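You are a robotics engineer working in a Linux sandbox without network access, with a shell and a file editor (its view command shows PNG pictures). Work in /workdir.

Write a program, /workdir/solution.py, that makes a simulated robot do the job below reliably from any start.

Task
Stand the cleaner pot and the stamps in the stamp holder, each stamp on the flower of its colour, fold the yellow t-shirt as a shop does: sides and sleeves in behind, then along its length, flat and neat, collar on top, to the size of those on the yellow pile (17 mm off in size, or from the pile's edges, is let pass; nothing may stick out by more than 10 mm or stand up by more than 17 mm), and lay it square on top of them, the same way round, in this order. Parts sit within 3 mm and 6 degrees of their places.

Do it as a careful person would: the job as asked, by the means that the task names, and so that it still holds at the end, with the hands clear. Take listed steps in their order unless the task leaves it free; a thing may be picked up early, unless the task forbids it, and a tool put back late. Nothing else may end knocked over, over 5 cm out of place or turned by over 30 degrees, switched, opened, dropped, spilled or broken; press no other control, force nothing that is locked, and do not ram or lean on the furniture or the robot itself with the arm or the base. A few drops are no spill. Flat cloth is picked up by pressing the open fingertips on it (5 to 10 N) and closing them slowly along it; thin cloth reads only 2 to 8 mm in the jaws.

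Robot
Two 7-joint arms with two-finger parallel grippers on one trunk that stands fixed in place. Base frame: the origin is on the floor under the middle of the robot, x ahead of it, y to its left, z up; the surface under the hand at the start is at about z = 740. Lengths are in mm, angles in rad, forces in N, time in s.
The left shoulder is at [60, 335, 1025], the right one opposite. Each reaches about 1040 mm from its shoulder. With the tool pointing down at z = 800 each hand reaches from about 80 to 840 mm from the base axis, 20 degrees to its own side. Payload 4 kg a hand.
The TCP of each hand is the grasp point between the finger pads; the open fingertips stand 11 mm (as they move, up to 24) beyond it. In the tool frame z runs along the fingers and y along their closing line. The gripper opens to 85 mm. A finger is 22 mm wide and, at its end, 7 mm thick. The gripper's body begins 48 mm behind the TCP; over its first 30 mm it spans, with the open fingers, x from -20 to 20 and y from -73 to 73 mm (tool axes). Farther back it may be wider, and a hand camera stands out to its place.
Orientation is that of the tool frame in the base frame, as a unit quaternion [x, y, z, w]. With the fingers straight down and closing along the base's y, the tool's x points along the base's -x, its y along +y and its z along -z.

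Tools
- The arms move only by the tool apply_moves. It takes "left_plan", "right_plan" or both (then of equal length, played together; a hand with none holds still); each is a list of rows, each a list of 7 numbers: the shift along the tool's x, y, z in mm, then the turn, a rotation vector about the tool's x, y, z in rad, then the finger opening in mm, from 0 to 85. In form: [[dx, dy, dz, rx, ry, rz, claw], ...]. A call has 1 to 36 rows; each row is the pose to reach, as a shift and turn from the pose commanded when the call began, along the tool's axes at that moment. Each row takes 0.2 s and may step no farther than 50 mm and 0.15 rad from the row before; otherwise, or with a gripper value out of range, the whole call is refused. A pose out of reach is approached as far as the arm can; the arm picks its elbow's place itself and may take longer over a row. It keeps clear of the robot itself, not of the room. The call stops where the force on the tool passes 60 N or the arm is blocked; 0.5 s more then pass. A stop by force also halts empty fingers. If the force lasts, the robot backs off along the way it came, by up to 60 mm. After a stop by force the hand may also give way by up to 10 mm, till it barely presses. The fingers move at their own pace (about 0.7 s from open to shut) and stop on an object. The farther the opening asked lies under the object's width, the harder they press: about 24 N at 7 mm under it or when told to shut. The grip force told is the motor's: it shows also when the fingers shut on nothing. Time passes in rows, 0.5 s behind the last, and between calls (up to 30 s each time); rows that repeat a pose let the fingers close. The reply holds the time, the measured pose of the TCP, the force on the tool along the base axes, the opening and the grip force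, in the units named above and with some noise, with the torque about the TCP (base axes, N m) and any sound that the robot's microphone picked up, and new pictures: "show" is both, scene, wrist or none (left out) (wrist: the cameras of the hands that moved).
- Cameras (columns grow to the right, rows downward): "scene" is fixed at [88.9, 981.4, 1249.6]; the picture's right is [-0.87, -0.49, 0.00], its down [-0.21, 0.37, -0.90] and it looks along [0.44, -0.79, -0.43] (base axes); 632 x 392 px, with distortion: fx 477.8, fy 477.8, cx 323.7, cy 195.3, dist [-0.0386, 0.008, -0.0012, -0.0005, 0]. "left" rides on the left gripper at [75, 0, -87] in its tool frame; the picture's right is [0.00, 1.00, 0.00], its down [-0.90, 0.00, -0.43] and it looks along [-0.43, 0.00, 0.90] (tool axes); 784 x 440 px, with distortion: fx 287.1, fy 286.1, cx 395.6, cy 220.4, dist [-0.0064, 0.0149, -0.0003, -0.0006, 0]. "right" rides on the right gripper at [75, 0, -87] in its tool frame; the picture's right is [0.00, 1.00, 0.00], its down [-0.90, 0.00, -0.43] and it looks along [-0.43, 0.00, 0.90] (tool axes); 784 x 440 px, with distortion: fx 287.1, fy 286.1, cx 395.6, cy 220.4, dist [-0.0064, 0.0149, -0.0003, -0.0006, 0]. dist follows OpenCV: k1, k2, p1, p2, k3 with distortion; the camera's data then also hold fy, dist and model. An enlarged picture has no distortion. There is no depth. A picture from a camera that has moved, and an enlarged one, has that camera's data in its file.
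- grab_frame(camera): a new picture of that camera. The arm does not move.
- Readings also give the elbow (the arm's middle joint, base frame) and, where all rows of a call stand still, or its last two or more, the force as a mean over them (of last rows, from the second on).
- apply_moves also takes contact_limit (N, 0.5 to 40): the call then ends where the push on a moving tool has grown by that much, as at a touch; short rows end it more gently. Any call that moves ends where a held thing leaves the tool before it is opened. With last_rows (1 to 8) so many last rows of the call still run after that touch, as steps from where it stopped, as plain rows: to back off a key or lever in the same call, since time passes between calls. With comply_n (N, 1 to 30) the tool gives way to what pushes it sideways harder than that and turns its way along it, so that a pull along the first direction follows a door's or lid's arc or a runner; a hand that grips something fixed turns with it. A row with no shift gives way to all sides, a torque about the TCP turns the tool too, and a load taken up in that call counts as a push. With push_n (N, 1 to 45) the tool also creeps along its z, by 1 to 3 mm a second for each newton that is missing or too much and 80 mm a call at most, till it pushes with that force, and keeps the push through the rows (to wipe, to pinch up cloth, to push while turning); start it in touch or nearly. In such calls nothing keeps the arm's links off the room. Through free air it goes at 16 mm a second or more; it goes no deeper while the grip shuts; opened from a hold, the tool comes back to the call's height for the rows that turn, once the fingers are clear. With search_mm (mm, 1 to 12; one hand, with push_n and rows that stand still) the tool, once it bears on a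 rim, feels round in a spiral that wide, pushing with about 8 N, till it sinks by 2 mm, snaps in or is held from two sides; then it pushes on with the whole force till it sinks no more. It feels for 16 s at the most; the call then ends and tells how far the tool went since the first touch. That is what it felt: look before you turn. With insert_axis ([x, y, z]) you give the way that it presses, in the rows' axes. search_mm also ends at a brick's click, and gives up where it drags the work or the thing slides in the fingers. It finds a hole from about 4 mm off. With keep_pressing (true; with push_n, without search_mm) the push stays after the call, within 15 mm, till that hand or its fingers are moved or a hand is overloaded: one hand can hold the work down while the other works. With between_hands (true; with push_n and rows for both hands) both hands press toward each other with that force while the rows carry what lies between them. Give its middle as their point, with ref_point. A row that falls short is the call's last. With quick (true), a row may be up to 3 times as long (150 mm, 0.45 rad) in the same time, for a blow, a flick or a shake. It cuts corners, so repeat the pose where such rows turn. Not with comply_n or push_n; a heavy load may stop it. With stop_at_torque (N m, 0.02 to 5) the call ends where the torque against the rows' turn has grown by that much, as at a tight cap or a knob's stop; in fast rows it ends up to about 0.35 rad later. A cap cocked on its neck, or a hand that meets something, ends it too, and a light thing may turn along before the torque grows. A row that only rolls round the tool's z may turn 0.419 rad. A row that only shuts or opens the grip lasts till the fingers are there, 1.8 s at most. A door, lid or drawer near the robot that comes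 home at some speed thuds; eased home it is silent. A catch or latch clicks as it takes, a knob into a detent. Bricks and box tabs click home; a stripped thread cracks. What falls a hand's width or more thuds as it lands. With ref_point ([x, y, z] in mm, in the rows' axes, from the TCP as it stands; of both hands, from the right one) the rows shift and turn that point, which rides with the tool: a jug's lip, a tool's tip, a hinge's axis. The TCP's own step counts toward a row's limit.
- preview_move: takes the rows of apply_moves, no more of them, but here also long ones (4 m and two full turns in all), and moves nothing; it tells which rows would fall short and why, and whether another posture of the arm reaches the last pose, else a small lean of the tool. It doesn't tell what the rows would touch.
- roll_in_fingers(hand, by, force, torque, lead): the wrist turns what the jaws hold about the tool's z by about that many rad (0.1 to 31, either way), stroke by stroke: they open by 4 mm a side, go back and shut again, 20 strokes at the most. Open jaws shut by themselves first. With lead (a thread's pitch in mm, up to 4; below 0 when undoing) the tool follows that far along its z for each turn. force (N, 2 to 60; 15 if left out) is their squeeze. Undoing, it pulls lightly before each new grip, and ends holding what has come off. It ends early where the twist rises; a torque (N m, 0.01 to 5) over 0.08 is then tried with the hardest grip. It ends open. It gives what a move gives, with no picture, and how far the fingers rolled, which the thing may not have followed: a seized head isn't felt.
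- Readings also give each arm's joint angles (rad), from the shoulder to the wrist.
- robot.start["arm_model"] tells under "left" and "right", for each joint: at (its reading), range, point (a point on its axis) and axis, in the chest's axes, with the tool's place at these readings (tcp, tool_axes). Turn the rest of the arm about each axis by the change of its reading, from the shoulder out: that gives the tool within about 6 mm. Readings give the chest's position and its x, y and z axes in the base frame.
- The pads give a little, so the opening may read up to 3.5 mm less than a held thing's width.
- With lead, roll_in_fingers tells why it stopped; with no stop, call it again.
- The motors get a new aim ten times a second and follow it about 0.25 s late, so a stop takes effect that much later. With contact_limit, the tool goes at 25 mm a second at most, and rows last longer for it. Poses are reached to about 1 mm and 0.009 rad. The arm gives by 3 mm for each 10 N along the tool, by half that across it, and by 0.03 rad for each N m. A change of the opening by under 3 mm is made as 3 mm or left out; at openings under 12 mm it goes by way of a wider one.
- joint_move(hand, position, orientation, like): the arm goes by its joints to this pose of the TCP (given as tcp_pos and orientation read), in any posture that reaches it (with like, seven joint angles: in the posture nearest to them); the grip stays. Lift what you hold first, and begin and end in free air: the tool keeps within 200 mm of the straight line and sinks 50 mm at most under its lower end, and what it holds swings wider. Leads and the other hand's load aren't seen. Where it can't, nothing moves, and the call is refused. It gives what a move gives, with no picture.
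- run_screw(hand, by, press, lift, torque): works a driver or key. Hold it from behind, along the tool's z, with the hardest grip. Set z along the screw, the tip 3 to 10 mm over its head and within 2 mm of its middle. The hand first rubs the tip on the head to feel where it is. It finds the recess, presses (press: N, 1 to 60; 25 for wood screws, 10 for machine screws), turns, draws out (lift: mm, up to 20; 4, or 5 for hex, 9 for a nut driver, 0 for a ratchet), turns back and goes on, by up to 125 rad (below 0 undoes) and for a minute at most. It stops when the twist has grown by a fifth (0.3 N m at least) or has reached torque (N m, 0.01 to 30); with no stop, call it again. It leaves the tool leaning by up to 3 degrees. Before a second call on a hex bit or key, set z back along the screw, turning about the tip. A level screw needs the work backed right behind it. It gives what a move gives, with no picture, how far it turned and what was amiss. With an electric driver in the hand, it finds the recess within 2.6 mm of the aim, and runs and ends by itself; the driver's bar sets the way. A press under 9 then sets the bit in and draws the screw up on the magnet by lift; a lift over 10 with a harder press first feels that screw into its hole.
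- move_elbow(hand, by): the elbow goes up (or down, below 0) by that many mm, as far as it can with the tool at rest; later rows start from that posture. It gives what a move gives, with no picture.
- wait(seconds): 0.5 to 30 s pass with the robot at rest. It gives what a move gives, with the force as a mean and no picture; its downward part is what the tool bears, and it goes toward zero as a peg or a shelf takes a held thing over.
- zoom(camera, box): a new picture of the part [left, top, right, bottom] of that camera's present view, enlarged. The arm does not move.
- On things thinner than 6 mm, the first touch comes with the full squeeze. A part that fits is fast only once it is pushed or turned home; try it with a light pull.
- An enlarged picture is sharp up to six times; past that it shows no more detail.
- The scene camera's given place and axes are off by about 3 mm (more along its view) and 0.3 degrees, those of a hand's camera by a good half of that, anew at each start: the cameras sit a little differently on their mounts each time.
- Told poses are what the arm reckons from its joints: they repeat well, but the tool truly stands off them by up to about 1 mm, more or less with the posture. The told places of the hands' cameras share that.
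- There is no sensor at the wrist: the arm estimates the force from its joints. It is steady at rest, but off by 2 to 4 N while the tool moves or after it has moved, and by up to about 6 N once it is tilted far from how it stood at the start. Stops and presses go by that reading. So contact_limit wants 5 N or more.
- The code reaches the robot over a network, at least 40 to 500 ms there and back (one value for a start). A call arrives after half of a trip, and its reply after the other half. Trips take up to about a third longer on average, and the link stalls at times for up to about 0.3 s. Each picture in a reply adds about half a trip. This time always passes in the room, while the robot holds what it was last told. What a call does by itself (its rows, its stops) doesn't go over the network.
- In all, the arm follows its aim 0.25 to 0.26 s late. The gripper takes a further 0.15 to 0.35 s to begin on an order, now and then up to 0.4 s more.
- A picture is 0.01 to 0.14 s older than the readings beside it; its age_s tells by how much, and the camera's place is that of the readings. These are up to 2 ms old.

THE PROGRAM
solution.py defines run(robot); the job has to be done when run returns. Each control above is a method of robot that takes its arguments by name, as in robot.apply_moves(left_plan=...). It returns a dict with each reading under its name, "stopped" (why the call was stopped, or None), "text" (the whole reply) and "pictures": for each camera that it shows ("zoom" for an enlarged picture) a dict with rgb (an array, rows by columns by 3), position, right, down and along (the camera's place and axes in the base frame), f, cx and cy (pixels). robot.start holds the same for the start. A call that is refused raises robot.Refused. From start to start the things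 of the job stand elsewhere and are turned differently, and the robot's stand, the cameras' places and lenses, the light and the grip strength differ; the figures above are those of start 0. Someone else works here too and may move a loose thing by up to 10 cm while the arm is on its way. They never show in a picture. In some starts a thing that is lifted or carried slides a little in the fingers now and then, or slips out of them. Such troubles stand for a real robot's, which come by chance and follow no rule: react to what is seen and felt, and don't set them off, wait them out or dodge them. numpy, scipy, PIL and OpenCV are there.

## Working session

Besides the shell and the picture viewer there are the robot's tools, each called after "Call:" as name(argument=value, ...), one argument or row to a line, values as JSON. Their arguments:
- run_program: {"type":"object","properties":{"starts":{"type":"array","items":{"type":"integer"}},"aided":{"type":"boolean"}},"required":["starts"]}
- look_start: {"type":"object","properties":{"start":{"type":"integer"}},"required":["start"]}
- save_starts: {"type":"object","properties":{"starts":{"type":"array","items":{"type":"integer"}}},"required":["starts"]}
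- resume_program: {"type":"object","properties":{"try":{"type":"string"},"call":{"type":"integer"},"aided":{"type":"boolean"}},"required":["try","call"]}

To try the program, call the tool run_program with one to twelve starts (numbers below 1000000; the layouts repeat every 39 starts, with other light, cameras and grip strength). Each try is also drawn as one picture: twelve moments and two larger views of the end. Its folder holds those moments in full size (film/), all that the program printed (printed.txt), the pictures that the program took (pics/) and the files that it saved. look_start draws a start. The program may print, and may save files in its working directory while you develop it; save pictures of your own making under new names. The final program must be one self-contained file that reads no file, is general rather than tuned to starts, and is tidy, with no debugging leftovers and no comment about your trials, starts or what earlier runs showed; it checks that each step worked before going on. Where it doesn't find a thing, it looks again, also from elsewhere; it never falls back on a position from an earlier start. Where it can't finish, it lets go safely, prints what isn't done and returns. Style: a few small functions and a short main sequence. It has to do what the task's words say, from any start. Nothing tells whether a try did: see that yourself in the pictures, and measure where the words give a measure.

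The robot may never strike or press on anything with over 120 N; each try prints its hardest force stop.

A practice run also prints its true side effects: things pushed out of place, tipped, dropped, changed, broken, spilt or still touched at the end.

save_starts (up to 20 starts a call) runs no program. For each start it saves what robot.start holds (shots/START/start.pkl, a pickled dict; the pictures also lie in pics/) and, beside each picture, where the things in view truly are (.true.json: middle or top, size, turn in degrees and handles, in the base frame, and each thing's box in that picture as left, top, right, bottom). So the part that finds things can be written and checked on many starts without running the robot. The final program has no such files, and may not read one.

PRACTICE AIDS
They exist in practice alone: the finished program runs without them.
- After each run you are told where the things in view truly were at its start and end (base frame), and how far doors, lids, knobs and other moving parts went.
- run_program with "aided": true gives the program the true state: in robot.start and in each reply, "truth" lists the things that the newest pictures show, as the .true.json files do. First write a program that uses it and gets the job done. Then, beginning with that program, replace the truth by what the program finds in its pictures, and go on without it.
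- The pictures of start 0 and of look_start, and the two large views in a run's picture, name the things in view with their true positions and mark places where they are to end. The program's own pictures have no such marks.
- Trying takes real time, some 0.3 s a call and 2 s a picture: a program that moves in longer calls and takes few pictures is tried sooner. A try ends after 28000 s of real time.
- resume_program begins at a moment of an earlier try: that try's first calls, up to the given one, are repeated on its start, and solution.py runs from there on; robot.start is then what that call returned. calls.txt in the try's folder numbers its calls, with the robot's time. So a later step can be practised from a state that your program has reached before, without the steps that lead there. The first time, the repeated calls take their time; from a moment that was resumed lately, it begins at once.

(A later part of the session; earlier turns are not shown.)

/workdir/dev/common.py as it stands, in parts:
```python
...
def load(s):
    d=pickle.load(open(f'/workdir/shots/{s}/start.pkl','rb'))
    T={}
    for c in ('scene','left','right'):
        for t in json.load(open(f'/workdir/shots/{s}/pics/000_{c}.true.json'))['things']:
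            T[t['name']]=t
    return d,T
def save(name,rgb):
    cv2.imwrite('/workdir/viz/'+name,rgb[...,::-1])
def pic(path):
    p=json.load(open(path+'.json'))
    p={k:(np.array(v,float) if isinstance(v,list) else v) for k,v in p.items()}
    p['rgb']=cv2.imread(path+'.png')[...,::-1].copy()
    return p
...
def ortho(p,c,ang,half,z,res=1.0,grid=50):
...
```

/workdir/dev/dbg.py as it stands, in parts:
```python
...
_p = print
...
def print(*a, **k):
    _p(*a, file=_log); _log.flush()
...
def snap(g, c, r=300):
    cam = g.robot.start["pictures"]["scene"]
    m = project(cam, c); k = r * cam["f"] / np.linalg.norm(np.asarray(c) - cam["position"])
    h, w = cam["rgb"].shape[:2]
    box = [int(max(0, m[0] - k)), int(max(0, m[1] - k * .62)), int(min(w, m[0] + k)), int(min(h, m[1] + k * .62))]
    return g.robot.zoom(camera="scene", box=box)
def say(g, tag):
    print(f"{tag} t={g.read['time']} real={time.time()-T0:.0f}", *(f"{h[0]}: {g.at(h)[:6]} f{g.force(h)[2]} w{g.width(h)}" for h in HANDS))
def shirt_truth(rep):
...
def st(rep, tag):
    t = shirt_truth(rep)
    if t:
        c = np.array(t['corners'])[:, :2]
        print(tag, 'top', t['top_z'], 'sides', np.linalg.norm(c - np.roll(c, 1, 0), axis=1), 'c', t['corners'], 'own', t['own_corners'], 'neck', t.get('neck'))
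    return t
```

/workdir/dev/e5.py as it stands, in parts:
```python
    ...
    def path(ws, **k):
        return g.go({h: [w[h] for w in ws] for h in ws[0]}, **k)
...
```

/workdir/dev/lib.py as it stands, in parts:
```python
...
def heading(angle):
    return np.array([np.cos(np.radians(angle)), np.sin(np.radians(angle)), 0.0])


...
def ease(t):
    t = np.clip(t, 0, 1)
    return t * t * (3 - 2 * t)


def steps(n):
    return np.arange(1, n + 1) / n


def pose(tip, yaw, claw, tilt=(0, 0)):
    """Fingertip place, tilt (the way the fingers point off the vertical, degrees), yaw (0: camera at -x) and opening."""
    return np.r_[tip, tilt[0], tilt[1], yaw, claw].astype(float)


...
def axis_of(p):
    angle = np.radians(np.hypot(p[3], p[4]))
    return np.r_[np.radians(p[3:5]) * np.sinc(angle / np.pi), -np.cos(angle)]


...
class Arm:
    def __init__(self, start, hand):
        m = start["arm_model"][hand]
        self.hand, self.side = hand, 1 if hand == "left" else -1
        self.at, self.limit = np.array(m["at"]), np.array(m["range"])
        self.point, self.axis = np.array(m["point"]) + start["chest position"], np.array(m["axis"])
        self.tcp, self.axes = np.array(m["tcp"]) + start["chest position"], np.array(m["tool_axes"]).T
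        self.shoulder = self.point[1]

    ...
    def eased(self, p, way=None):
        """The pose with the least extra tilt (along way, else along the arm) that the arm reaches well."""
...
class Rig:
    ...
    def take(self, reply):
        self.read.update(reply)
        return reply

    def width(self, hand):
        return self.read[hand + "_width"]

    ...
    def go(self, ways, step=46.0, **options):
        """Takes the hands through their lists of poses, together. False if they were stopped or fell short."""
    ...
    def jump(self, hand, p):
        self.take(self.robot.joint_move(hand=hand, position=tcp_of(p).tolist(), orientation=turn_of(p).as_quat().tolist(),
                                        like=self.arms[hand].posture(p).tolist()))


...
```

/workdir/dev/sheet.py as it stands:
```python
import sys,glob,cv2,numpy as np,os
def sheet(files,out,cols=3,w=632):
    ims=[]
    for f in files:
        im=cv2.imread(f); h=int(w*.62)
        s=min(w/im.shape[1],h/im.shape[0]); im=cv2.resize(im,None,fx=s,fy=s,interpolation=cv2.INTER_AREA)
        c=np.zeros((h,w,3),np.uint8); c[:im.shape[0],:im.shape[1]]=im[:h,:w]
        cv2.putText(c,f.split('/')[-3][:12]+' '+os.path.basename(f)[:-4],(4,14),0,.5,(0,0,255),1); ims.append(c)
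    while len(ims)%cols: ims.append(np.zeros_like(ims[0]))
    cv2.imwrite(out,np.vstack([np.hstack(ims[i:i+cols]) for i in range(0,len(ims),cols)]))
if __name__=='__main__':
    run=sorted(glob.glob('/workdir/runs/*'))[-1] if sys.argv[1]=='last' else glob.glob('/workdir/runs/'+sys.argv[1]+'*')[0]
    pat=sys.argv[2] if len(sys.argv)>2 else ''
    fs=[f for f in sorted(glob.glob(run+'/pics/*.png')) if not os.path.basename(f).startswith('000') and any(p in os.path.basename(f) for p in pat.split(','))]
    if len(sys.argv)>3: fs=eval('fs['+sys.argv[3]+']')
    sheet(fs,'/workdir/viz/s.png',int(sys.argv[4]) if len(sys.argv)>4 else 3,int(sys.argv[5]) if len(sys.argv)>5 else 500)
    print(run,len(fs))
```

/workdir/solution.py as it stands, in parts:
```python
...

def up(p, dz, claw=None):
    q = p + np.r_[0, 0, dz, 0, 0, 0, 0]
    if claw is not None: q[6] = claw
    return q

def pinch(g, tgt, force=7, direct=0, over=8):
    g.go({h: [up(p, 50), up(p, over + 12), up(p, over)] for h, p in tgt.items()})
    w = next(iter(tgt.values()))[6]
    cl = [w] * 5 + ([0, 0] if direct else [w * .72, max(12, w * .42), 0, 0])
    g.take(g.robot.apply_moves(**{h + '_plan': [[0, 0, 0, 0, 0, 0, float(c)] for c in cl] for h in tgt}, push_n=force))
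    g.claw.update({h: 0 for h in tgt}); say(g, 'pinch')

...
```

```bash
cd /workdir && cat runs/010_start0/log.txt | cut -c1-330; grep -H '!!' runs/010_*/log.txt | cut -c1-330; grep -H -E '^(pinch)' runs/010_*/log.txt | sed -E 's/\[[^]]*\]//g' | cut -c6-; python3 dev/sheet.py 010_start0 '' ':' 3 520
```

```text
var 0 ('collar', 170, 1, 36, 7, 0)
{'name': 'folded yellow t-shirt', 'centre': [490.0, -423.0, 771.0], 'size': [189.0, 229.0, 21.0], 'yaw': -72.0, 'tilt': 0, 'foot_top_z': [761.0, 782.0]}
pinch t=21.9 real=65 l: [727.3 117.6 742.6   0.5  -0.1 188.7] f6.8 w3.7 r: [356.   61.2 742.3   0.2   0.5 188.9] f6.3 w3.9
laid1 t=29.8 real=217 l: [759.9 -97.  751.2  33.8  10.8 188.9] f6.9 w3.2 r: [ 387.  -156.6  749.2   -5.6   34.3  188.7] f-0.3 w3.7
down top 759.0 sides [422.2 334.6 353.2 248.6] c [[789.0, -97.0, 752.0], [663.0, 213.0, 742.0], [337.0, 77.0, 753.0], [373.0, -169.0, 753.0]] own [[361.0, -100.0, 750.0], [337.0, 76.0, 742.0], [663.0, 213.0, 742.0], [688.0, 41.0, 749.0]] neck [784.0, -19.0, 742.0]
[[  3.8 -65.9]
 [  7.5 111.7]
 [350.9 196.1]
 [348.8  22.3]]
pinch t=48.0 real=363 l: [645.8 177.6 742.9  -0.2  -0.1 188.9] f8.2 w2.1 r: [360.4  59.7 742.4   0.3   0.1 188.9] f6.9 w3.7
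laid2 t=51.5 real=410 l: [677.6 -28.  752.9  17.9  21.  189. ] f-0.1 w2.1 r: [368.8  -5.4 748.1  -5.8  34.1 188.9] f1.5 w3.2
strip top 778.0 sides [423.8 172.1 416.8 178.2] c [[786.0, -88.0, 753.0], [759.0, 82.0, 751.0], [347.0, 19.0, 743.0], [368.0, -158.0, 752.0]] own [[358.0, -89.0, 753.0], [363.0, -9.0, 764.0], [683.0, -15.0, 763.0], [684.0, 49.0, 746.0]] neck [780.0, -10.0, 742.0]
[[ 425.4 -120.4]
 [ 425.3   51.7]
 [   8.5   53.8]
 [   1.6 -124.3]]
wc -34.77425347690864 u0 5.063286222080793
  !! None ['right hand out of reach, approached as far as the arm can: row 14 (row 14: joint 4 at its end (1 is at the shoulder); short by 9.0 mm and 0.052 rad)']
  !! None ['right hand out of reach, approached as far as the arm can: row 2 (row 2: joint 4 at its end (1 is at the shoulder); short by 24.0 mm and 0.087 rad)']
pinch t=67.5 real=452 l: [747.9  57.8 772.6   1.7 -11.8 279.1] f0.7 w0.0 r: [761.4 -59.3 791.9  -4.1  31.4  99.9] f-1.1 w0.0
laid3 t=74.5 real=464 l: [373.2   2.5 763.7  31.5  -7.1 279. ] f1.0 w0.0 r: [ 395.7 -133.   763.2   17.7   10.3   99.2] f0.1 w0.0
packet top 778.0 sides [423.8 172.1 416.8 178.2] c [[786.0, -88.0, 753.0], [759.0, 82.0, 751.0], [347.0, 19.0, 742.0], [368.0, -158.0, 752.0]] own [[358.0, -89.0, 753.0], [360.0, -12.0, 764.0], [683.0, -15.0, 763.0], [684.0, 49.0, 746.0]] neck [780.0, -10.0, 742.0]
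pinch t=89.3 real=499 l: [583.3 385.6 940.5   0.2   0.1 229.4] f-0.1 w28.1 r: [370.4 -67.3 754.8  -0.   -0.6 278.9] f2.0 w0.0
hang t=99.5 real=513 l: [583.3 385.6 940.5   0.2   0.1 229.4] f0.5 w28.1 r: [ 382.7 -457.7 1000.1   -0.2   -0.   108.2] f0.6 w0.0
laid4 t=102.9 real=516 l: [583.3 385.7 940.5   0.2   0.1 229.4] f0.7 w28.1 r: [ 550.6 -403.6  793.9    9.6    2.8  108.1] f0.1 w0.0
end top 778.0 sides [423.8 172.1 416.8 178.2] c [[786.0, -88.0, 753.0], [759.0, 82.0, 751.0], [347.0, 19.0, 742.0], [368.0, -158.0, 752.0]] own [[358.0, -89.0, 753.0], [360.0, -12.0, 764.0], [683.0, -15.0, 763.0], [684.0, 49.0, 746.0]] neck [780.0, -10.0, 742.0]
[{'name': 'folded yellow t-shirt', 'centre': [490.0, -423.0, 771.0], 'size': [189.0, 229.0, 21.0], 'yaw': -72.0, 'tilt': 0, 'foot_top_z': [761.0, 782.0]}, {'name': 'folded yellow t-shirt', 'centre': [492.0, -428.0, 750.0], 'size': [189.0, 229.0, 21.0], 'yaw': -74.0, 'tilt': 0, 'foot_top_z': [738.0, 762.0]}]
runs/010_start0/log.txt:  !! None ['right hand out of reach, approached as far as the arm can: row 14 (row 14: joint 4 at its end (1 is at the shoulder); short by 9.0 mm and 0.052 rad)']
runs/010_start0/log.txt:  !! None ['right hand out of reach, approached as far as the arm can: row 2 (row 2: joint 4 at its end (1 is at the shoulder); short by 24.0 mm and 0.087 rad)']
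runs/010_start10/log.txt:  !! stopped in row 23 (right hand): the held thing left the tool; the commanded pose is now the measured one []
runs/010_start10/log.txt:  !! None ['right hand out of reach, approached as far as the arm can: row 4 (row 4: joint 6 at its end (1 is at the shoulder); short by 41.0 mm and 0.0 rad)']
runs/010_start22/log.txt:  !! None ["left hand out of reach, approached as far as the arm can: row 8 (row 8: the arm would meet the robot's body; short by 13.0 mm and 0.017 rad)"]
runs/010_start29/log.txt:  !! None ["left hand out of reach, approached as far as the arm can: row 5 (row 5: the arm would meet the robot's body; short by 13.0 mm and 0.0 rad)"]
runs/010_start31/log.txt:  !! None ['right hand out of reach, approached as far as the arm can: row 14 (row 14: joint 4 at its end (1 is at the shoulder); short by 6.0 mm and 0.052 rad)']
runs/010_start31/log.txt:  !! None ['right hand out of reach, approached as far as the arm can: row 2 (row 2: joint 4 at its end (1 is at the shoulder); short by 10.0 mm and 0.017 rad)']
runs/010_start31/log.txt:  !! None ['right hand out of reach, approached as far as the arm can: row 4 (row 4: joint 6 at its end (1 is at the shoulder); short by 41.0 mm and 0.0 rad)']
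runs/010_start32/log.txt:  !! None ['right hand out of reach, approached as far as the arm can: row 14 (row 14: joint 4 at its end (1 is at the shoulder); short by 9.0 mm and 0.052 rad)']
runs/010_start32/log.txt:  !! None ['right hand out of reach, approached as far as the arm can: row 2 (row 2: joint 4 at its end (1 is at the shoulder); short by 24.0 mm and 0.07 rad)']
runs/010_start38/log.txt:  !! None ['right hand out of reach, approached as far as the arm can: row 14 (row 14: joint 4 at its end (1 is at the shoulder); short by 10.0 mm and 0.122 rad)']
runs/010_start38/log.txt:  !! None ['right hand out of reach, approached as far as the arm can: row 1 (row 1: joint 4 at its end (1 is at the shoulder); short by 11.0 mm and 0.017 rad)']
runs/010_start38/log.txt:  !! None ['right hand out of reach, approached as far as the arm can: row 4 (row 4: joint 6 at its end (1 is at the shoulder); short by 42.0 mm and 0.0 rad)']
runs/010_start7/log.txt:  !! None ['right hand out of reach, approached as far as the arm can: row 7 (row 7: joint 6, 7 at its end (1 is at the shoulder); short by 31.0 mm and 0.0 rad)']
runs/010_start9/log.txt:  !! None ['right hand out of reach, approached as far as the arm can: row 15 (row 15: joint 4 at its end (1 is at the shoulder); short by 7.0 mm and 0.035 rad)']
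runs/010_start9/log.txt:  !! None ['right hand out of reach, approached as far as the arm can: row 3 (row 3: joint 4 at its end (1 is at the shoulder); short by 12.0 mm and 0.052 rad)']
runs/010_start9/log.txt:  !! stopped in row 3 (right hand): the held thing left the tool; the commanded pose is now the measured one []
010_start0/log.txt:pinch t=21.9 real=65 l:  f6.8 w3.7 r:  f6.3 w3.9
010_start0/log.txt:pinch t=48.0 real=363 l:  f8.2 w2.1 r:  f6.9 w3.7
010_start0/log.txt:pinch t=67.5 real=452 l:  f0.7 w0.0 r:  f-1.1 w0.0
010_start0/log.txt:pinch t=89.3 real=499 l:  f-0.1 w28.1 r:  f2.0 w0.0
010_start10/log.txt:pinch t=24.8 real=113 l:  f7.0 w4.8 r:  f7.4 w4.4
010_start10/log.txt:pinch t=48.4 real=306 l:  f7.3 w3.3 r:  f6.7 w4.8
010_start10/log.txt:pinch t=72.3 real=513 l:  f6.0 w6.3 r:  f6.8 w6.3
010_start10/log.txt:pinch t=92.0 real=683 l:  f-1.5 w28.5 r:  f10.0 w1.5
010_start22/log.txt:pinch t=24.5 real=142 l:  f6.8 w4.4 r:  f6.3 w2.4
010_start22/log.txt:pinch t=48.4 real=359 l:  f7.1 w2.4 r:  f7.2 w4.4
010_start22/log.txt:pinch t=71.1 real=545 l:  f7.0 w4.8 r:  f6.1 w0.0
010_start22/log.txt:pinch t=92.0 real=710 l:  f3.3 w0.0 r:  f1.0 w0.0
010_start29/log.txt:pinch t=25.1 real=116 l:  f6.9 w3.6 r:  f6.8 w3.9
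010_start29/log.txt:pinch t=48.7 real=342 l:  f7.8 w2.5 r:  f7.8 w2.8
010_start29/log.txt:pinch t=75.7 real=584 l:  f7.4 w2.5 r:  f6.7 w4.5
010_start31/log.txt:pinch t=25.3 real=135 l:  f7.4 w4.1 r:  f6.7 w3.7
010_start31/log.txt:pinch t=49.6 real=425 l:  f6.9 w2.0 r:  f6.7 w2.4
010_start31/log.txt:pinch t=71.2 real=605 l:  f7.3 w6.5 r:  f7.1 w6.8
010_start31/log.txt:pinch t=92.9 real=702 l:  f-0.6 w27.5 r:  f-2.3 w0.0
010_start32/log.txt:pinch t=26.9 real=117 l:  f6.8 w3.6 r:  f7.0 w3.6
010_start32/log.txt:pinch t=52.0 real=448 l:  f7.3 w2.0 r:  f7.3 w2.9
010_start32/log.txt:pinch t=69.3 real=530 l:  f1.8 w0.0 r:  f-0.7 w0.0
010_start32/log.txt:pinch t=91.7 real=586 l:  f1.3 w28.1 r:  f0.1 w0.0
010_start38/log.txt:pinch t=26.5 real=119 l:  f7.1 w4.1 r:  f6.2 w3.6
010_start38/log.txt:pinch t=51.3 real=470 l:  f7.5 w2.0 r:  f6.7 w3.6
010_start38/log.txt:pinch t=78.3 real=666 l:  f7.3 w6.4 r:  f6.9 w2.0
010_start38/log.txt:pinch t=98.8 real=742 l:  f-0.3 w27.6 r:  f1.7 w0.0
010_start7/log.txt:pinch t=22.6 real=64 l:  f7.0 w3.1 r:  f5.3 w4.1
010_start7/log.txt:pinch t=47.3 real=372 l:  f6.7 w2.4 r:  f7.5 w2.7
010_start7/log.txt:pinch t=68.3 real=495 l:  f7.8 w1.7 r:  f7.1 w2.0
010_start7/log.txt:pinch t=95.9 real=666 l:  f1.2 w28.6 r:  f1.4 w0.0
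010_start8/log.txt:pinch t=24.2 real=81 l:  f6.2 w3.1 r:  f6.5 w3.6
010_start8/log.txt:pinch t=52.6 real=442 l:  f7.1 w1.9 r:  f7.9 w2.9
010_start8/log.txt:pinch t=82.0 real=673 l:  f6.6 w0.0 r:  f7.1 w6.5
010_start8/log.txt:pinch t=105.3 real=790 l:  f2.0 w28.1 r:  f-1.1 w0.0
010_start9/log.txt:pinch t=28.7 real=112 l:  f7.0 w3.5 r:  f6.9 w4.5
010_start9/log.txt:pinch t=57.3 real=372 l:  f6.7 w2.4 r:  f7.0 w3.5
010_start9/log.txt:pinch t=79.1 real=471 l:  f-0.8 w0.0 r:  f0.2 w0.0
010_start9/log.txt:pinch t=104.8 real=543 l:  f-2.7 w28.0 r:  f12.0 w0.0
/workdir/runs/010_start0 10
```

View /workdir/viz/s.png

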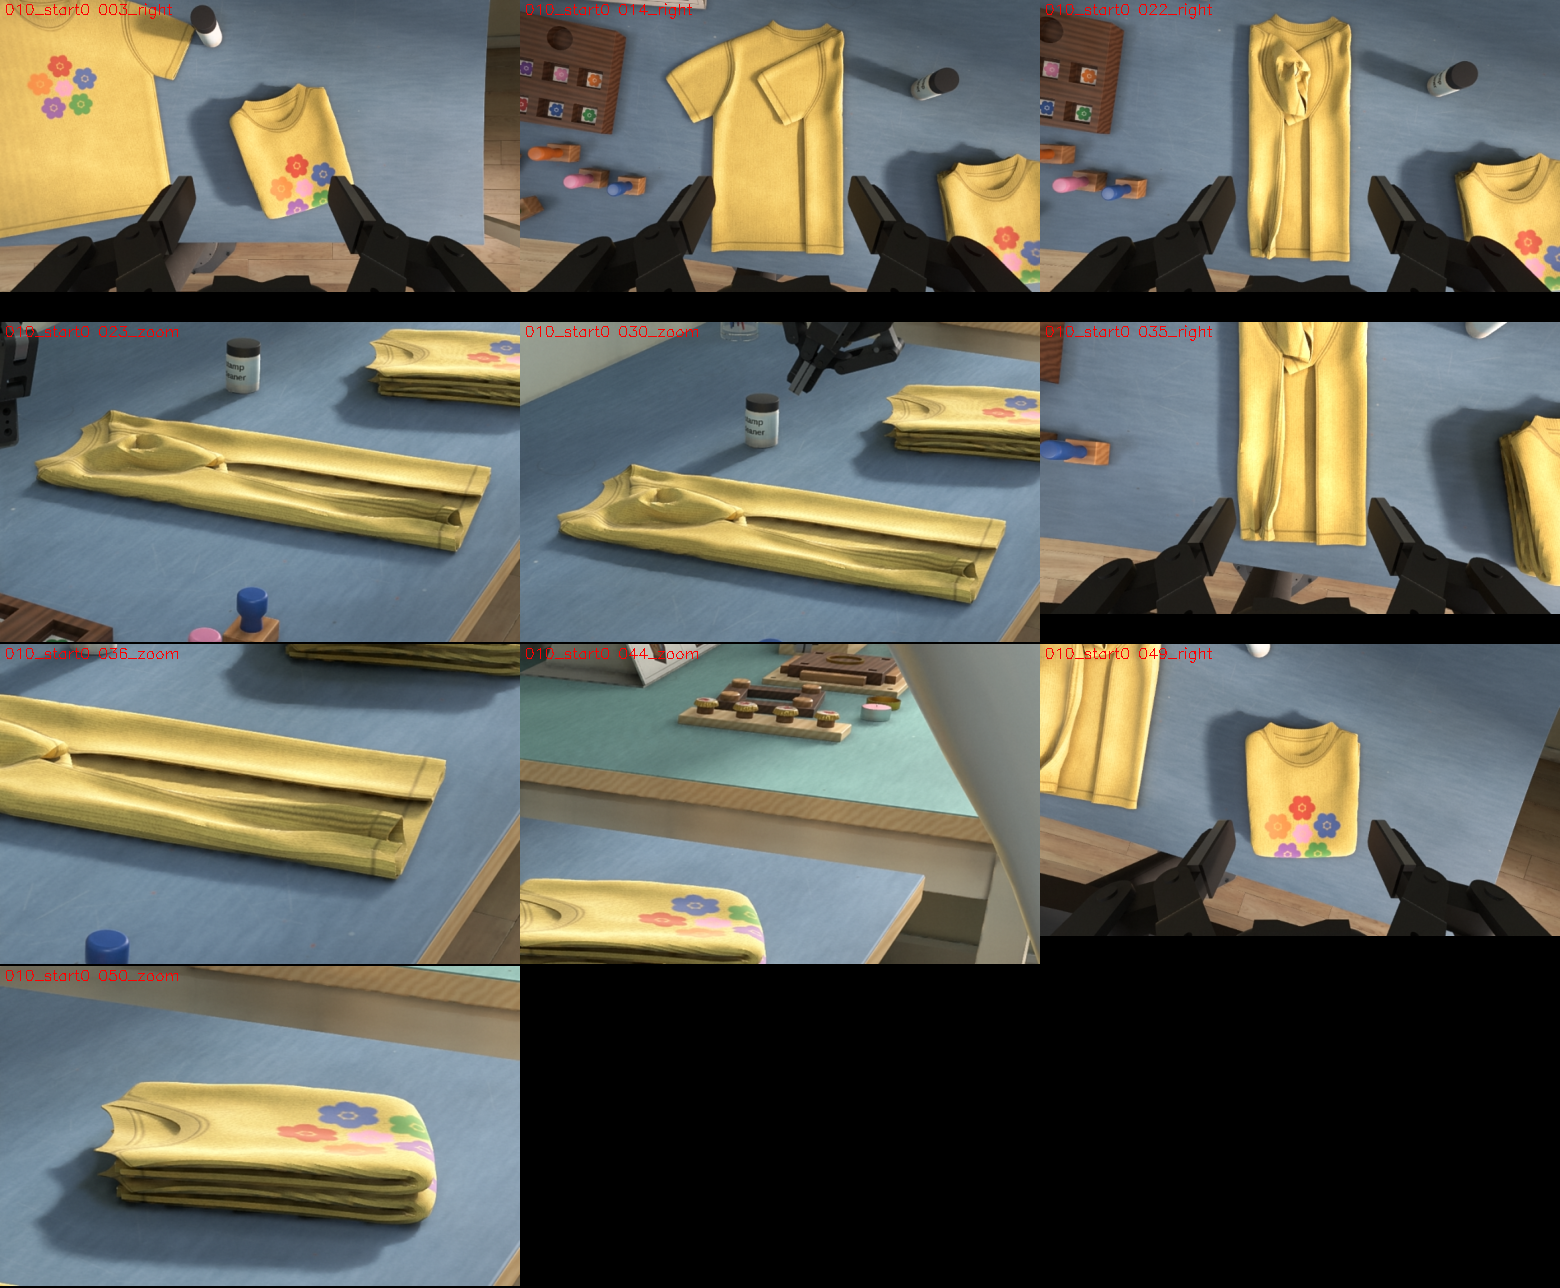

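```bash
cd /workdir && python3 - <<'EOF'
import sys,glob; sys.path.insert(0,'dev')
import cv2,numpy as np
rows=[]
for s in (7,8,31,32,10,29,22,9,38):
    fs=sorted(glob.glob(f'runs/010_start{s}/pics/*_right.png'))[2:5]
    ims=[cv2.imread(f)[0:400,200:580] for f in fs]
    while len(ims)<3: ims.append(np.zeros_like(ims[0]))
    im=np.hstack(ims); cv2.putText(im,str(s),(4,20),0,.7,(0,0,255),2)
    rows.append(cv2.resize(im,None,fx=.55,fy=.55,interpolation=cv2.INTER_AREA))
cv2.imwrite('viz/s.png',np.vstack([np.hstack(rows[i:i+3]) for i in (0,3,6)]))
EOF
```

```text
(no output)
```

View /workdir/viz/s.png

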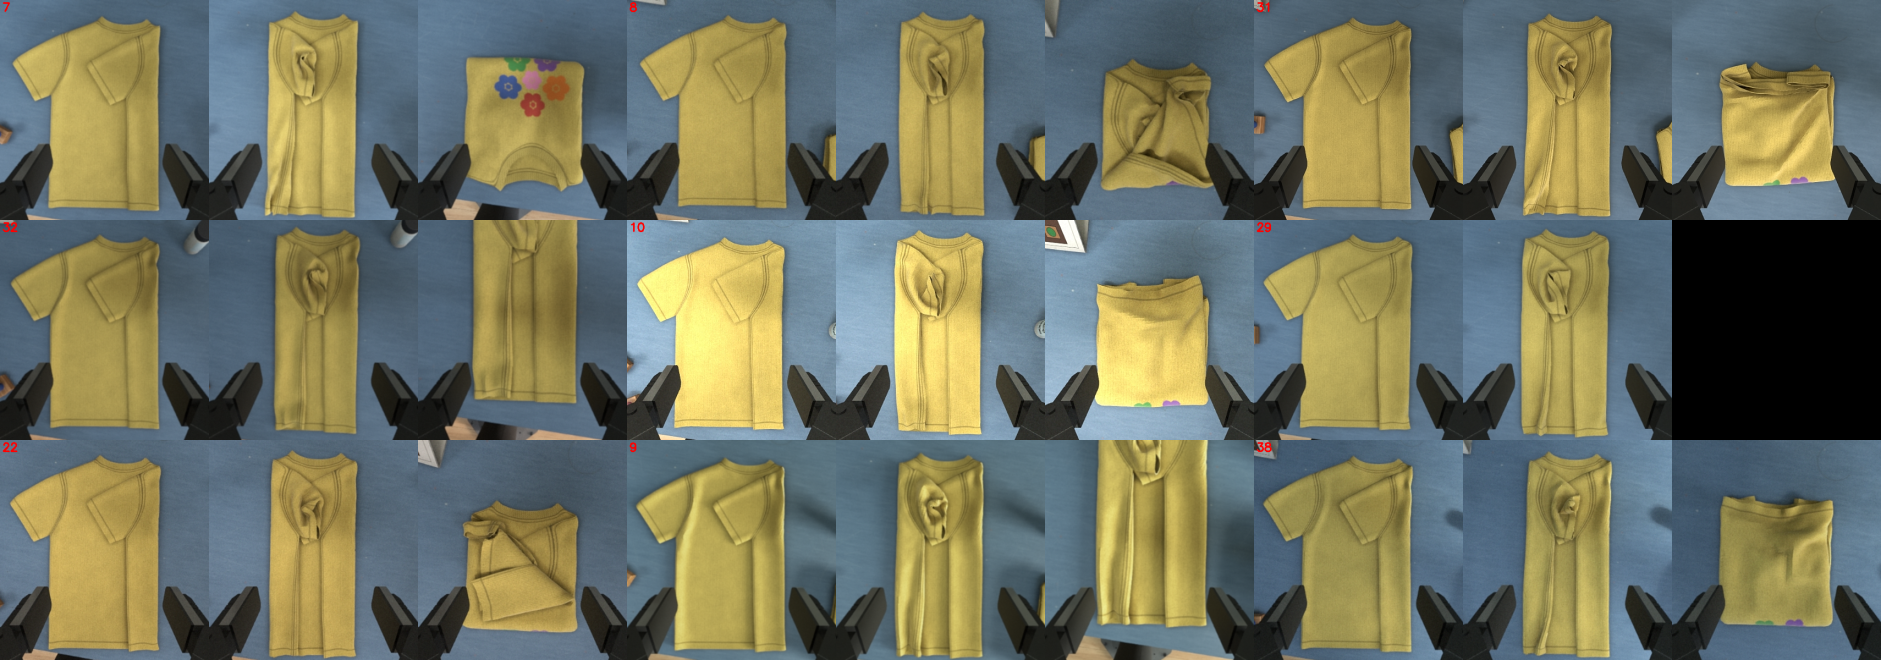

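```bash
cd /workdir && grep -H -E '^(packet|strip|down)' runs/010_start{7,10,38,31}/log.txt | cut -c6-110; python3 - <<'EOF'
import sys,glob; sys.path.insert(0,'dev')
from sheet import sheet
fs=[]
for s in (7,10,38): fs+=sorted(glob.glob(f'runs/010_start{s}/pics/*_zoom.png'))[0:3]
sheet(fs,'viz/s.png',3,560)
EOF
```

```text
010_start7/log.txt:down top 759.0 sides [421.5 335.9 354.7 253.6] c [[739.0, -100.0, 749.0], [617.0, 213.
010_start7/log.txt:strip top 781.0 sides [422.7 180.2 413.5 188.1] c [[736.0, -93.0, 749.0], [708.0, 85.0
010_start7/log.txt:packet top 778.0 sides [193.4 186.  200.1 193.9] c [[519.0, -127.0, 749.0], [500.0, 58
010_start10/log.txt:down top 758.0 sides [422.2 335.  356.5 251.6] c [[738.0, -144.0, 752.0], [616.0, 168
010_start10/log.txt:strip top 778.0 sides [422.  175.3 416.4 178.5] c [[735.0, -135.0, 752.0], [707.0, 38
010_start10/log.txt:packet top 777.0 sides [213.6 166.4 198.8 180.5] c [[750.0, -122.0, 754.0], [708.0, 3
010_start38/log.txt:down top 760.0 sides [424.2 336.1 355.2 252.6] c [[789.0, -47.0, 749.0], [664.0, 265.
010_start38/log.txt:strip top 786.0 sides [423.3 169.6 420.1 185.3] c [[786.0, -41.0, 750.0], [763.0, 127
010_start38/log.txt:packet top 780.0 sides [206.1 177.  214.6 174.1] c [[791.0, -37.0, 767.0], [772.0, 13
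010_start31/log.txt:down top 758.0 sides [419.2 335.2 354.2 250.1] c [[788.0, -98.0, 751.0], [663.0, 213.
010_start31/log.txt:strip top 779.0 sides [419.5 173.1 413.8 184.4] c [[784.0, -91.0, 751.0], [757.0, 80.
010_start31/log.txt:packet top 784.0 sides [178.6 191.4 190.6 171.3] c [[778.0, -97.0, 747.0], [748.0, 92
```

View /workdir/viz/s.png

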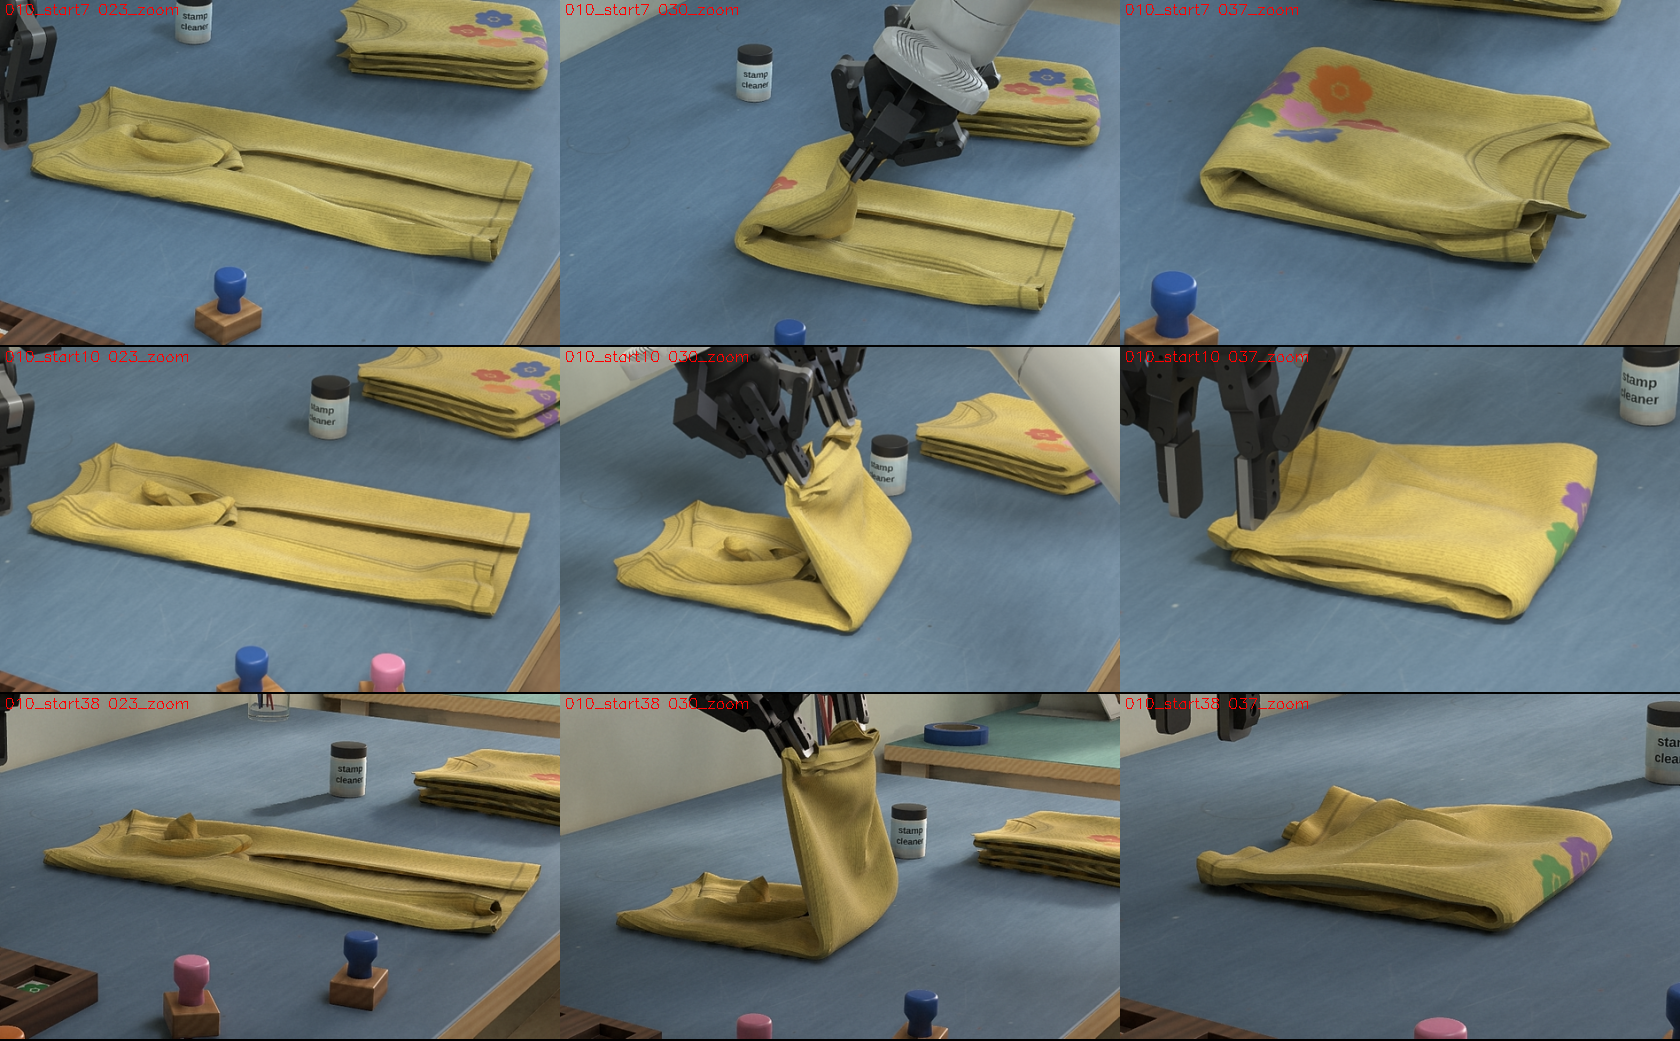

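```bash
cd /workdir && cut -c1-110 runs/010_start7/calls.txt | sed -n '20,40p'; grep -E '^packet|^\{' runs/010_start7/log.txt; ls runs/010_start7
```

```text
20 72.1 s apply_moves
21 72.5 s zoom
22 76.7 s apply_moves
23 81.2 s apply_moves
24 85.0 s apply_moves
25 85.4 s grab_frame
26 86.0 s zoom
27 90.4 s apply_moves
28 92.8 s apply_moves
29 95.9 s apply_moves
30 98.3 s apply_moves
31 98.7 s zoom
32 106.7 s apply_moves
33 108.9 s apply_moves
34 112.4 s apply_moves
35 112.8 s grab_frame
36 113.4 s zoom
{'name': 'folded yellow t-shirt', 'centre': [490.0, -391.0, 771.0], 'size': [189.0, 229.0, 21.0], 'yaw': -71.0, 'tilt': 0, 'foot_top_z': [761.0, 782.0]}
packet top 778.0 sides [193.4 186.  200.1 193.9] c [[519.0, -127.0, 749.0], [500.0, 58.0, 760.0], [302.0, 29.0, 748.0], [329.0, -163.0, 750.0]] own [[316.0, -93.0, 748.0], [309.0, 6.0, 755.0], [425.0, -33.0, 745.0], [383.0, 6.0, 759.0]] neck [312.0, -73.0, 748.0]
calls.txt
film
film.png
log.txt
pics
printed.txt
solution.py
```

```bash
cd /workdir && python3 - <<'EOF'
import sys,glob; sys.path.insert(0,'dev')
from common import *
p=pic('runs/010_start0/pics/049_right')
a=ortho(p,(490,-423),18,(150,130),778,.5,grid=50)
for im in (a,):
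    cv2.rectangle(im,(int((130-94.5)*2),int((150-114.5)*2)),(int((130+94.5)*2),int((150+114.5)*2)),(255,0,255),1)
f=sorted(glob.glob('runs/010_start7/pics/*_right.png'))[4][:-4]
b=ortho(pic(f),(400,-52),189,(150,130),755,.5,grid=50)
cv2.rectangle(b,(int((130-94.5)*2),int((150-114.5)*2)),(int((130+94.5)*2),int((150+114.5)*2)),(255,0,255),1)
save('s.png',np.hstack([a,b]))
print(p['position'])
EOF
```

```text
[ 488.9 -422.8 1080.5]
```

View /workdir/viz/s.png

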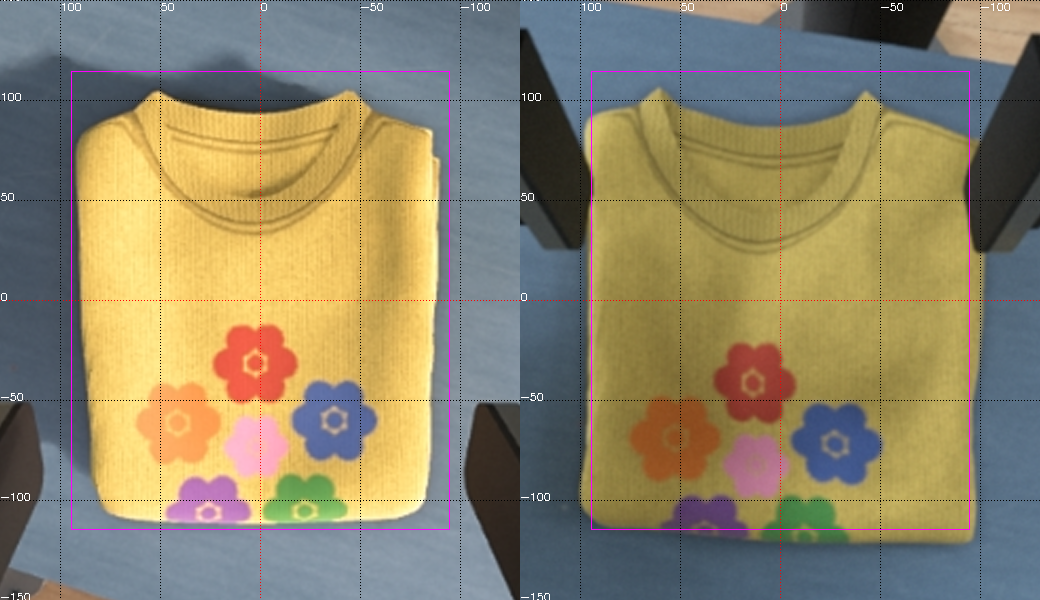

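```bash
cd /workdir && python3 - <<'EOF'
import pickle
d=pickle.load(open('shots/7/start.pkl','rb'))
import numpy as np
def plain(x):
    if isinstance(x,dict): return {k:plain(v) for k,v in x.items()}
    if isinstance(x,np.ndarray): return x.tolist()
    return x
open('dev/start7.py','w').write('START = '+repr(plain({'arm_model':d['arm_model'],'chest position':d['chest position']}))+'\n')
EOF
python3 - <<'EOF'
import re
s=open('/workdir/dev/dbg.py').read()
s=s.replace('''    cam = g.robot.start["pictures"]["scene"]
''','''    if not hasattr(g, 'scene'): g.scene = g.robot.start["pictures"].get("scene") or g.robot.grab_frame(camera="scene")["pictures"]["scene"]
    cam = g.scene
''').replace('''w{g.width(h)}" for''','''w{g.width(h)} q{np.array(g.read[h+'_joint angles'])[[2,4,5,6]]}" for''')
s+='''
def up(p, dz, claw=None):
    q = p + np.r_[0, 0, dz, 0, 0, 0, 0]
    if claw is not None: q[6] = claw
    return q
def counter():
    try:
        n = int(open('/workdir/dev/var.txt').read()); open('/workdir/dev/var.txt', 'w').write(str(n + 1)); return n
    except Exception as e:
        _p('no counter', repr(e)[:80]); return 0
'''
open('/workdir/dev/dbg.py','w').write(s)
EOF
cat > dev/e6.py <<'EOF'

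def pinch(g, tgt, force=7, direct=0, over=8, hold=5):
    g.go({h: [up(p, 50), up(p, over + 12), up(p, over)] for h, p in tgt.items()})
    w = next(iter(tgt.values()))[6]
    cl = [w] * hold + ([0, 0] if direct else [w * .72, max(12, w * .42), 0, 0])
    g.take(g.robot.apply_moves(**{h + '_plan': [[0, 0, 0, 0, 0, 0, float(c)] for c in cl] for h in tgt}, push_n=force))
    g.claw.update({h: 0 for h in tgt}); say(g, 'pinch')

def letgo(g, hands, w=18):
    at = {h: g.at(h) for h in hands}
    g.go({h: [np.r_[p[:3] - k * axis_of(p), p[3:6], w] for k in (0, 6, 25, 70)] for h, p in at.items()})

def run(robot):
    _p('arm_model' in robot.start, list(robot.start['pictures']))
    g = Rig(robot, START); L, R = g.arms['left'], g.arms['right']
    d, cw, cf, tl0 = var = [(188, 36, 8, 0), (182, 50, 8, 5), (178, 36, 10, 0), (194, 28, 8, 5)][counter() % 4]
    _p(var)
    a0 = 10; U, V = heading(a0), heading(a0 + 90)
    F = np.array([510, -35, 740.]); S = lambda a, b, z=0: F + a * U + b * V + z * Z
    pc = np.array([490, -391, 776.]); pa = 19
    P = lambda a, b, z=0: pc + a * heading(pa) + b * heading(pa + 90) + z * Z
    p0 = pose(S(-d, 0), a0 + 270, cw, tl0 * U)
    g.jump('right', up(p0, 110))
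    pinch(g, dict(right=p0), cf, over=12, hold=8); snap(g, S(-d, 0), 110)
    ws = [R.eased(pose(S(-d * np.cos(t * np.pi / 2), 0, 10 + 250 * np.sin(t * np.pi / 2)), a0 + 270, 0)) for t in steps(10)]
    g.go(dict(right=ws)); snap(g, S(0, 0, 150), 220); say(g, 'up')
    a, b = ws[-1], R.eased(pose(P(-108, 0, 222), pa + 90, 0))
    g.go(dict(right=[R.eased(a + (b - a) * ease(t)) for t in steps(20)] + [b] * 2)); snap(g, P(-112, 0, 110), 240); say(g, 'hang')
    g.go(dict(right=[R.eased(pose(P(-108 + (d - 10) * np.sin(t * np.pi / 2) ** 1.3, 0, 14 + (d - 5) * max(0, np.cos(t * np.pi / 2)) ** 1.3), pa + 90, 0, -20 * ease(t * 2) * heading(pa))) for t in steps(12)])); say(g, 'laid4')
    letgo(g, ['right'])
    g.go(dict(right=R.eased(pose(P(-22, 0, 170), pa + 180, 85, 25 * heading(pa)))))
    r = robot.grab_frame(camera='right'); st(r, 'end'); snap(g, pc, 180)
EOF
echo 0 > dev/var.txt; cat dev/lib.py dev/dbg.py dev/start7.py dev/e6.py > solution.py
```

```text
(no output)
```

Call:
resume_program(
  try="runs/010_start7",
  call=25,
  aided=true,
)

```text
start 7: the program ran to its end; ended at 128 s after 14 calls; force stops 0; side effects: none; picture: runs/011_start7/film.png
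truly, at the start (base frame, mm): red fabric stamp middle [336.0, 517.0, 764.0], turned -72.0 degrees; blue fabric stamp middle [438.0, 221.0, 764.0], turned -109.0 degrees; green fabric stamp middle [393.0, 336.0, 764.0], turned 149.0 degrees; purple fabric stamp middle [343.0, 450.0, 764.0], turned -69.0 degrees; pink fabric stamp middle [311.0, 360.0, 764.0], turned -115.0 degrees; orange fabric stamp middle [436.0, 451.0, 764.0], turned -160.0 degrees; cleaner pot middle [744.0, -298.0, 769.0], turned -146.0 degrees; yellow t-shirt middle [526.0, 1.0, 742.0], its own corners (two of the hem, then the upper outer ends) [[271.0, 129.0, 742.0], [323.0, -200.0, 742.0], [679.0, -230.0, 743.0], [600.0, 268.0, 743.0]], the middle of its top edge [726.0, 33.0, 742.0], 100% lying open; stamp holder middle [571.0, 400.0, 751.0], turned -90.0 degrees; leaflet middle [878.0, 448.0, 873.0], turned -91.0 degrees
truly, at the end (base frame, mm): red fabric stamp middle [336.0, 517.0, 764.0], turned -72.0 degrees; blue fabric stamp middle [438.0, 221.0, 764.0], turned -109.0 degrees; green fabric stamp middle [393.0, 336.0, 764.0], turned 149.0 degrees; purple fabric stamp middle [343.0, 450.0, 764.0], turned -69.0 degrees; pink fabric stamp middle [311.0, 360.0, 764.0], turned -115.0 degrees; orange fabric stamp middle [436.0, 451.0, 764.0], turned -160.0 degrees; cleaner pot middle [744.0, -298.0, 769.0], turned -146.0 degrees; yellow t-shirt middle [461.0, -405.0, 807.0], its own corners (two of the hem, then the upper outer ends) [[554.0, -338.0, 795.0], [482.0, -415.0, 789.0], [454.0, -411.0, 813.0], [506.0, -449.0, 813.0]], the middle of its top edge [570.0, -364.0, 797.0], 22% lying open; folded yellow t-shirt middle [490.0, -391.0, 771.0], turned -71.0 degrees; stamp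 holder middle [571.0, 400.0, 751.0], turned -90.0 degrees; folded yellow t-shirt middle [492.0, -396.0, 750.0], turned -74.0 degrees; leaflet middle [878.0, 448.0, 873.0], turned -91.0 degrees
True ['right']
(188, 36, 8, 0)
```

```bash
cd /workdir; d=$(ls -d runs/* | tail -1); echo $d; cut -c1-300 $d/log.txt; cat dev/var.txt; python3 dev/sheet.py last zoom,right ':' 3 560
```

```text
runs/011_start7
pinch t=104.0 real=445 l: [548.8 288.8 900.9   0.1   0.2 278.9] f3.5 w28.6 q[-1.  -2.5 -1.2  0.8] r: [327.1 -66.8 743.3   0.4  -0.2 280. ] f7.8 w6.1 q[-0.3  0.5  0.5  0.5]
up t=108.8 real=482 l: [548.9 288.8 900.8  -0.    0.2 278.9] f2.4 w28.6 q[-1.  -2.5 -1.2  0.8] r: [509.  -36.9 993.5  -0.4  -0.1 280.1] f0.0 w3.1 q[-0.5  0.3  1.4  1. ]
hang t=117.0 real=531 l: [548.9 288.8 900.9   0.1   0.2 278.9] f1.9 w28.6 q[-1.  -2.5 -1.2  0.8] r: [ 387.2 -426.4  998.5    0.     0.   108.8] f0.1 w3.1 q[ 0.2 -0.   1.2 -0.9]
laid4 t=120.9 real=555 l: [548.8 288.9 900.9   0.1   0.2 278.9] f1.7 w28.6 q[-1.  -2.5 -1.2  0.8] r: [ 556.4 -366.8  790.2  -18.8   -6.3  109.3] f1.5 w2.7 q[ 0.1  0.   1.3 -1.2]
end top 844.0 sides [216.5  96.5 196.8 147.5] c [[593.0, -403.0, 791.0], [564.0, -311.0, 796.0], [372.0, -354.0, 791.0], [399.0, -499.0, 790.0]] own [[554.0, -338.0, 795.0], [482.0, -415.0, 789.0], [454.0, -411.0, 813.0], [506.0, -449.0, 813.0]] neck [570.0, -364.0, 797.0]
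1/workdir/runs/011_start7 6
```

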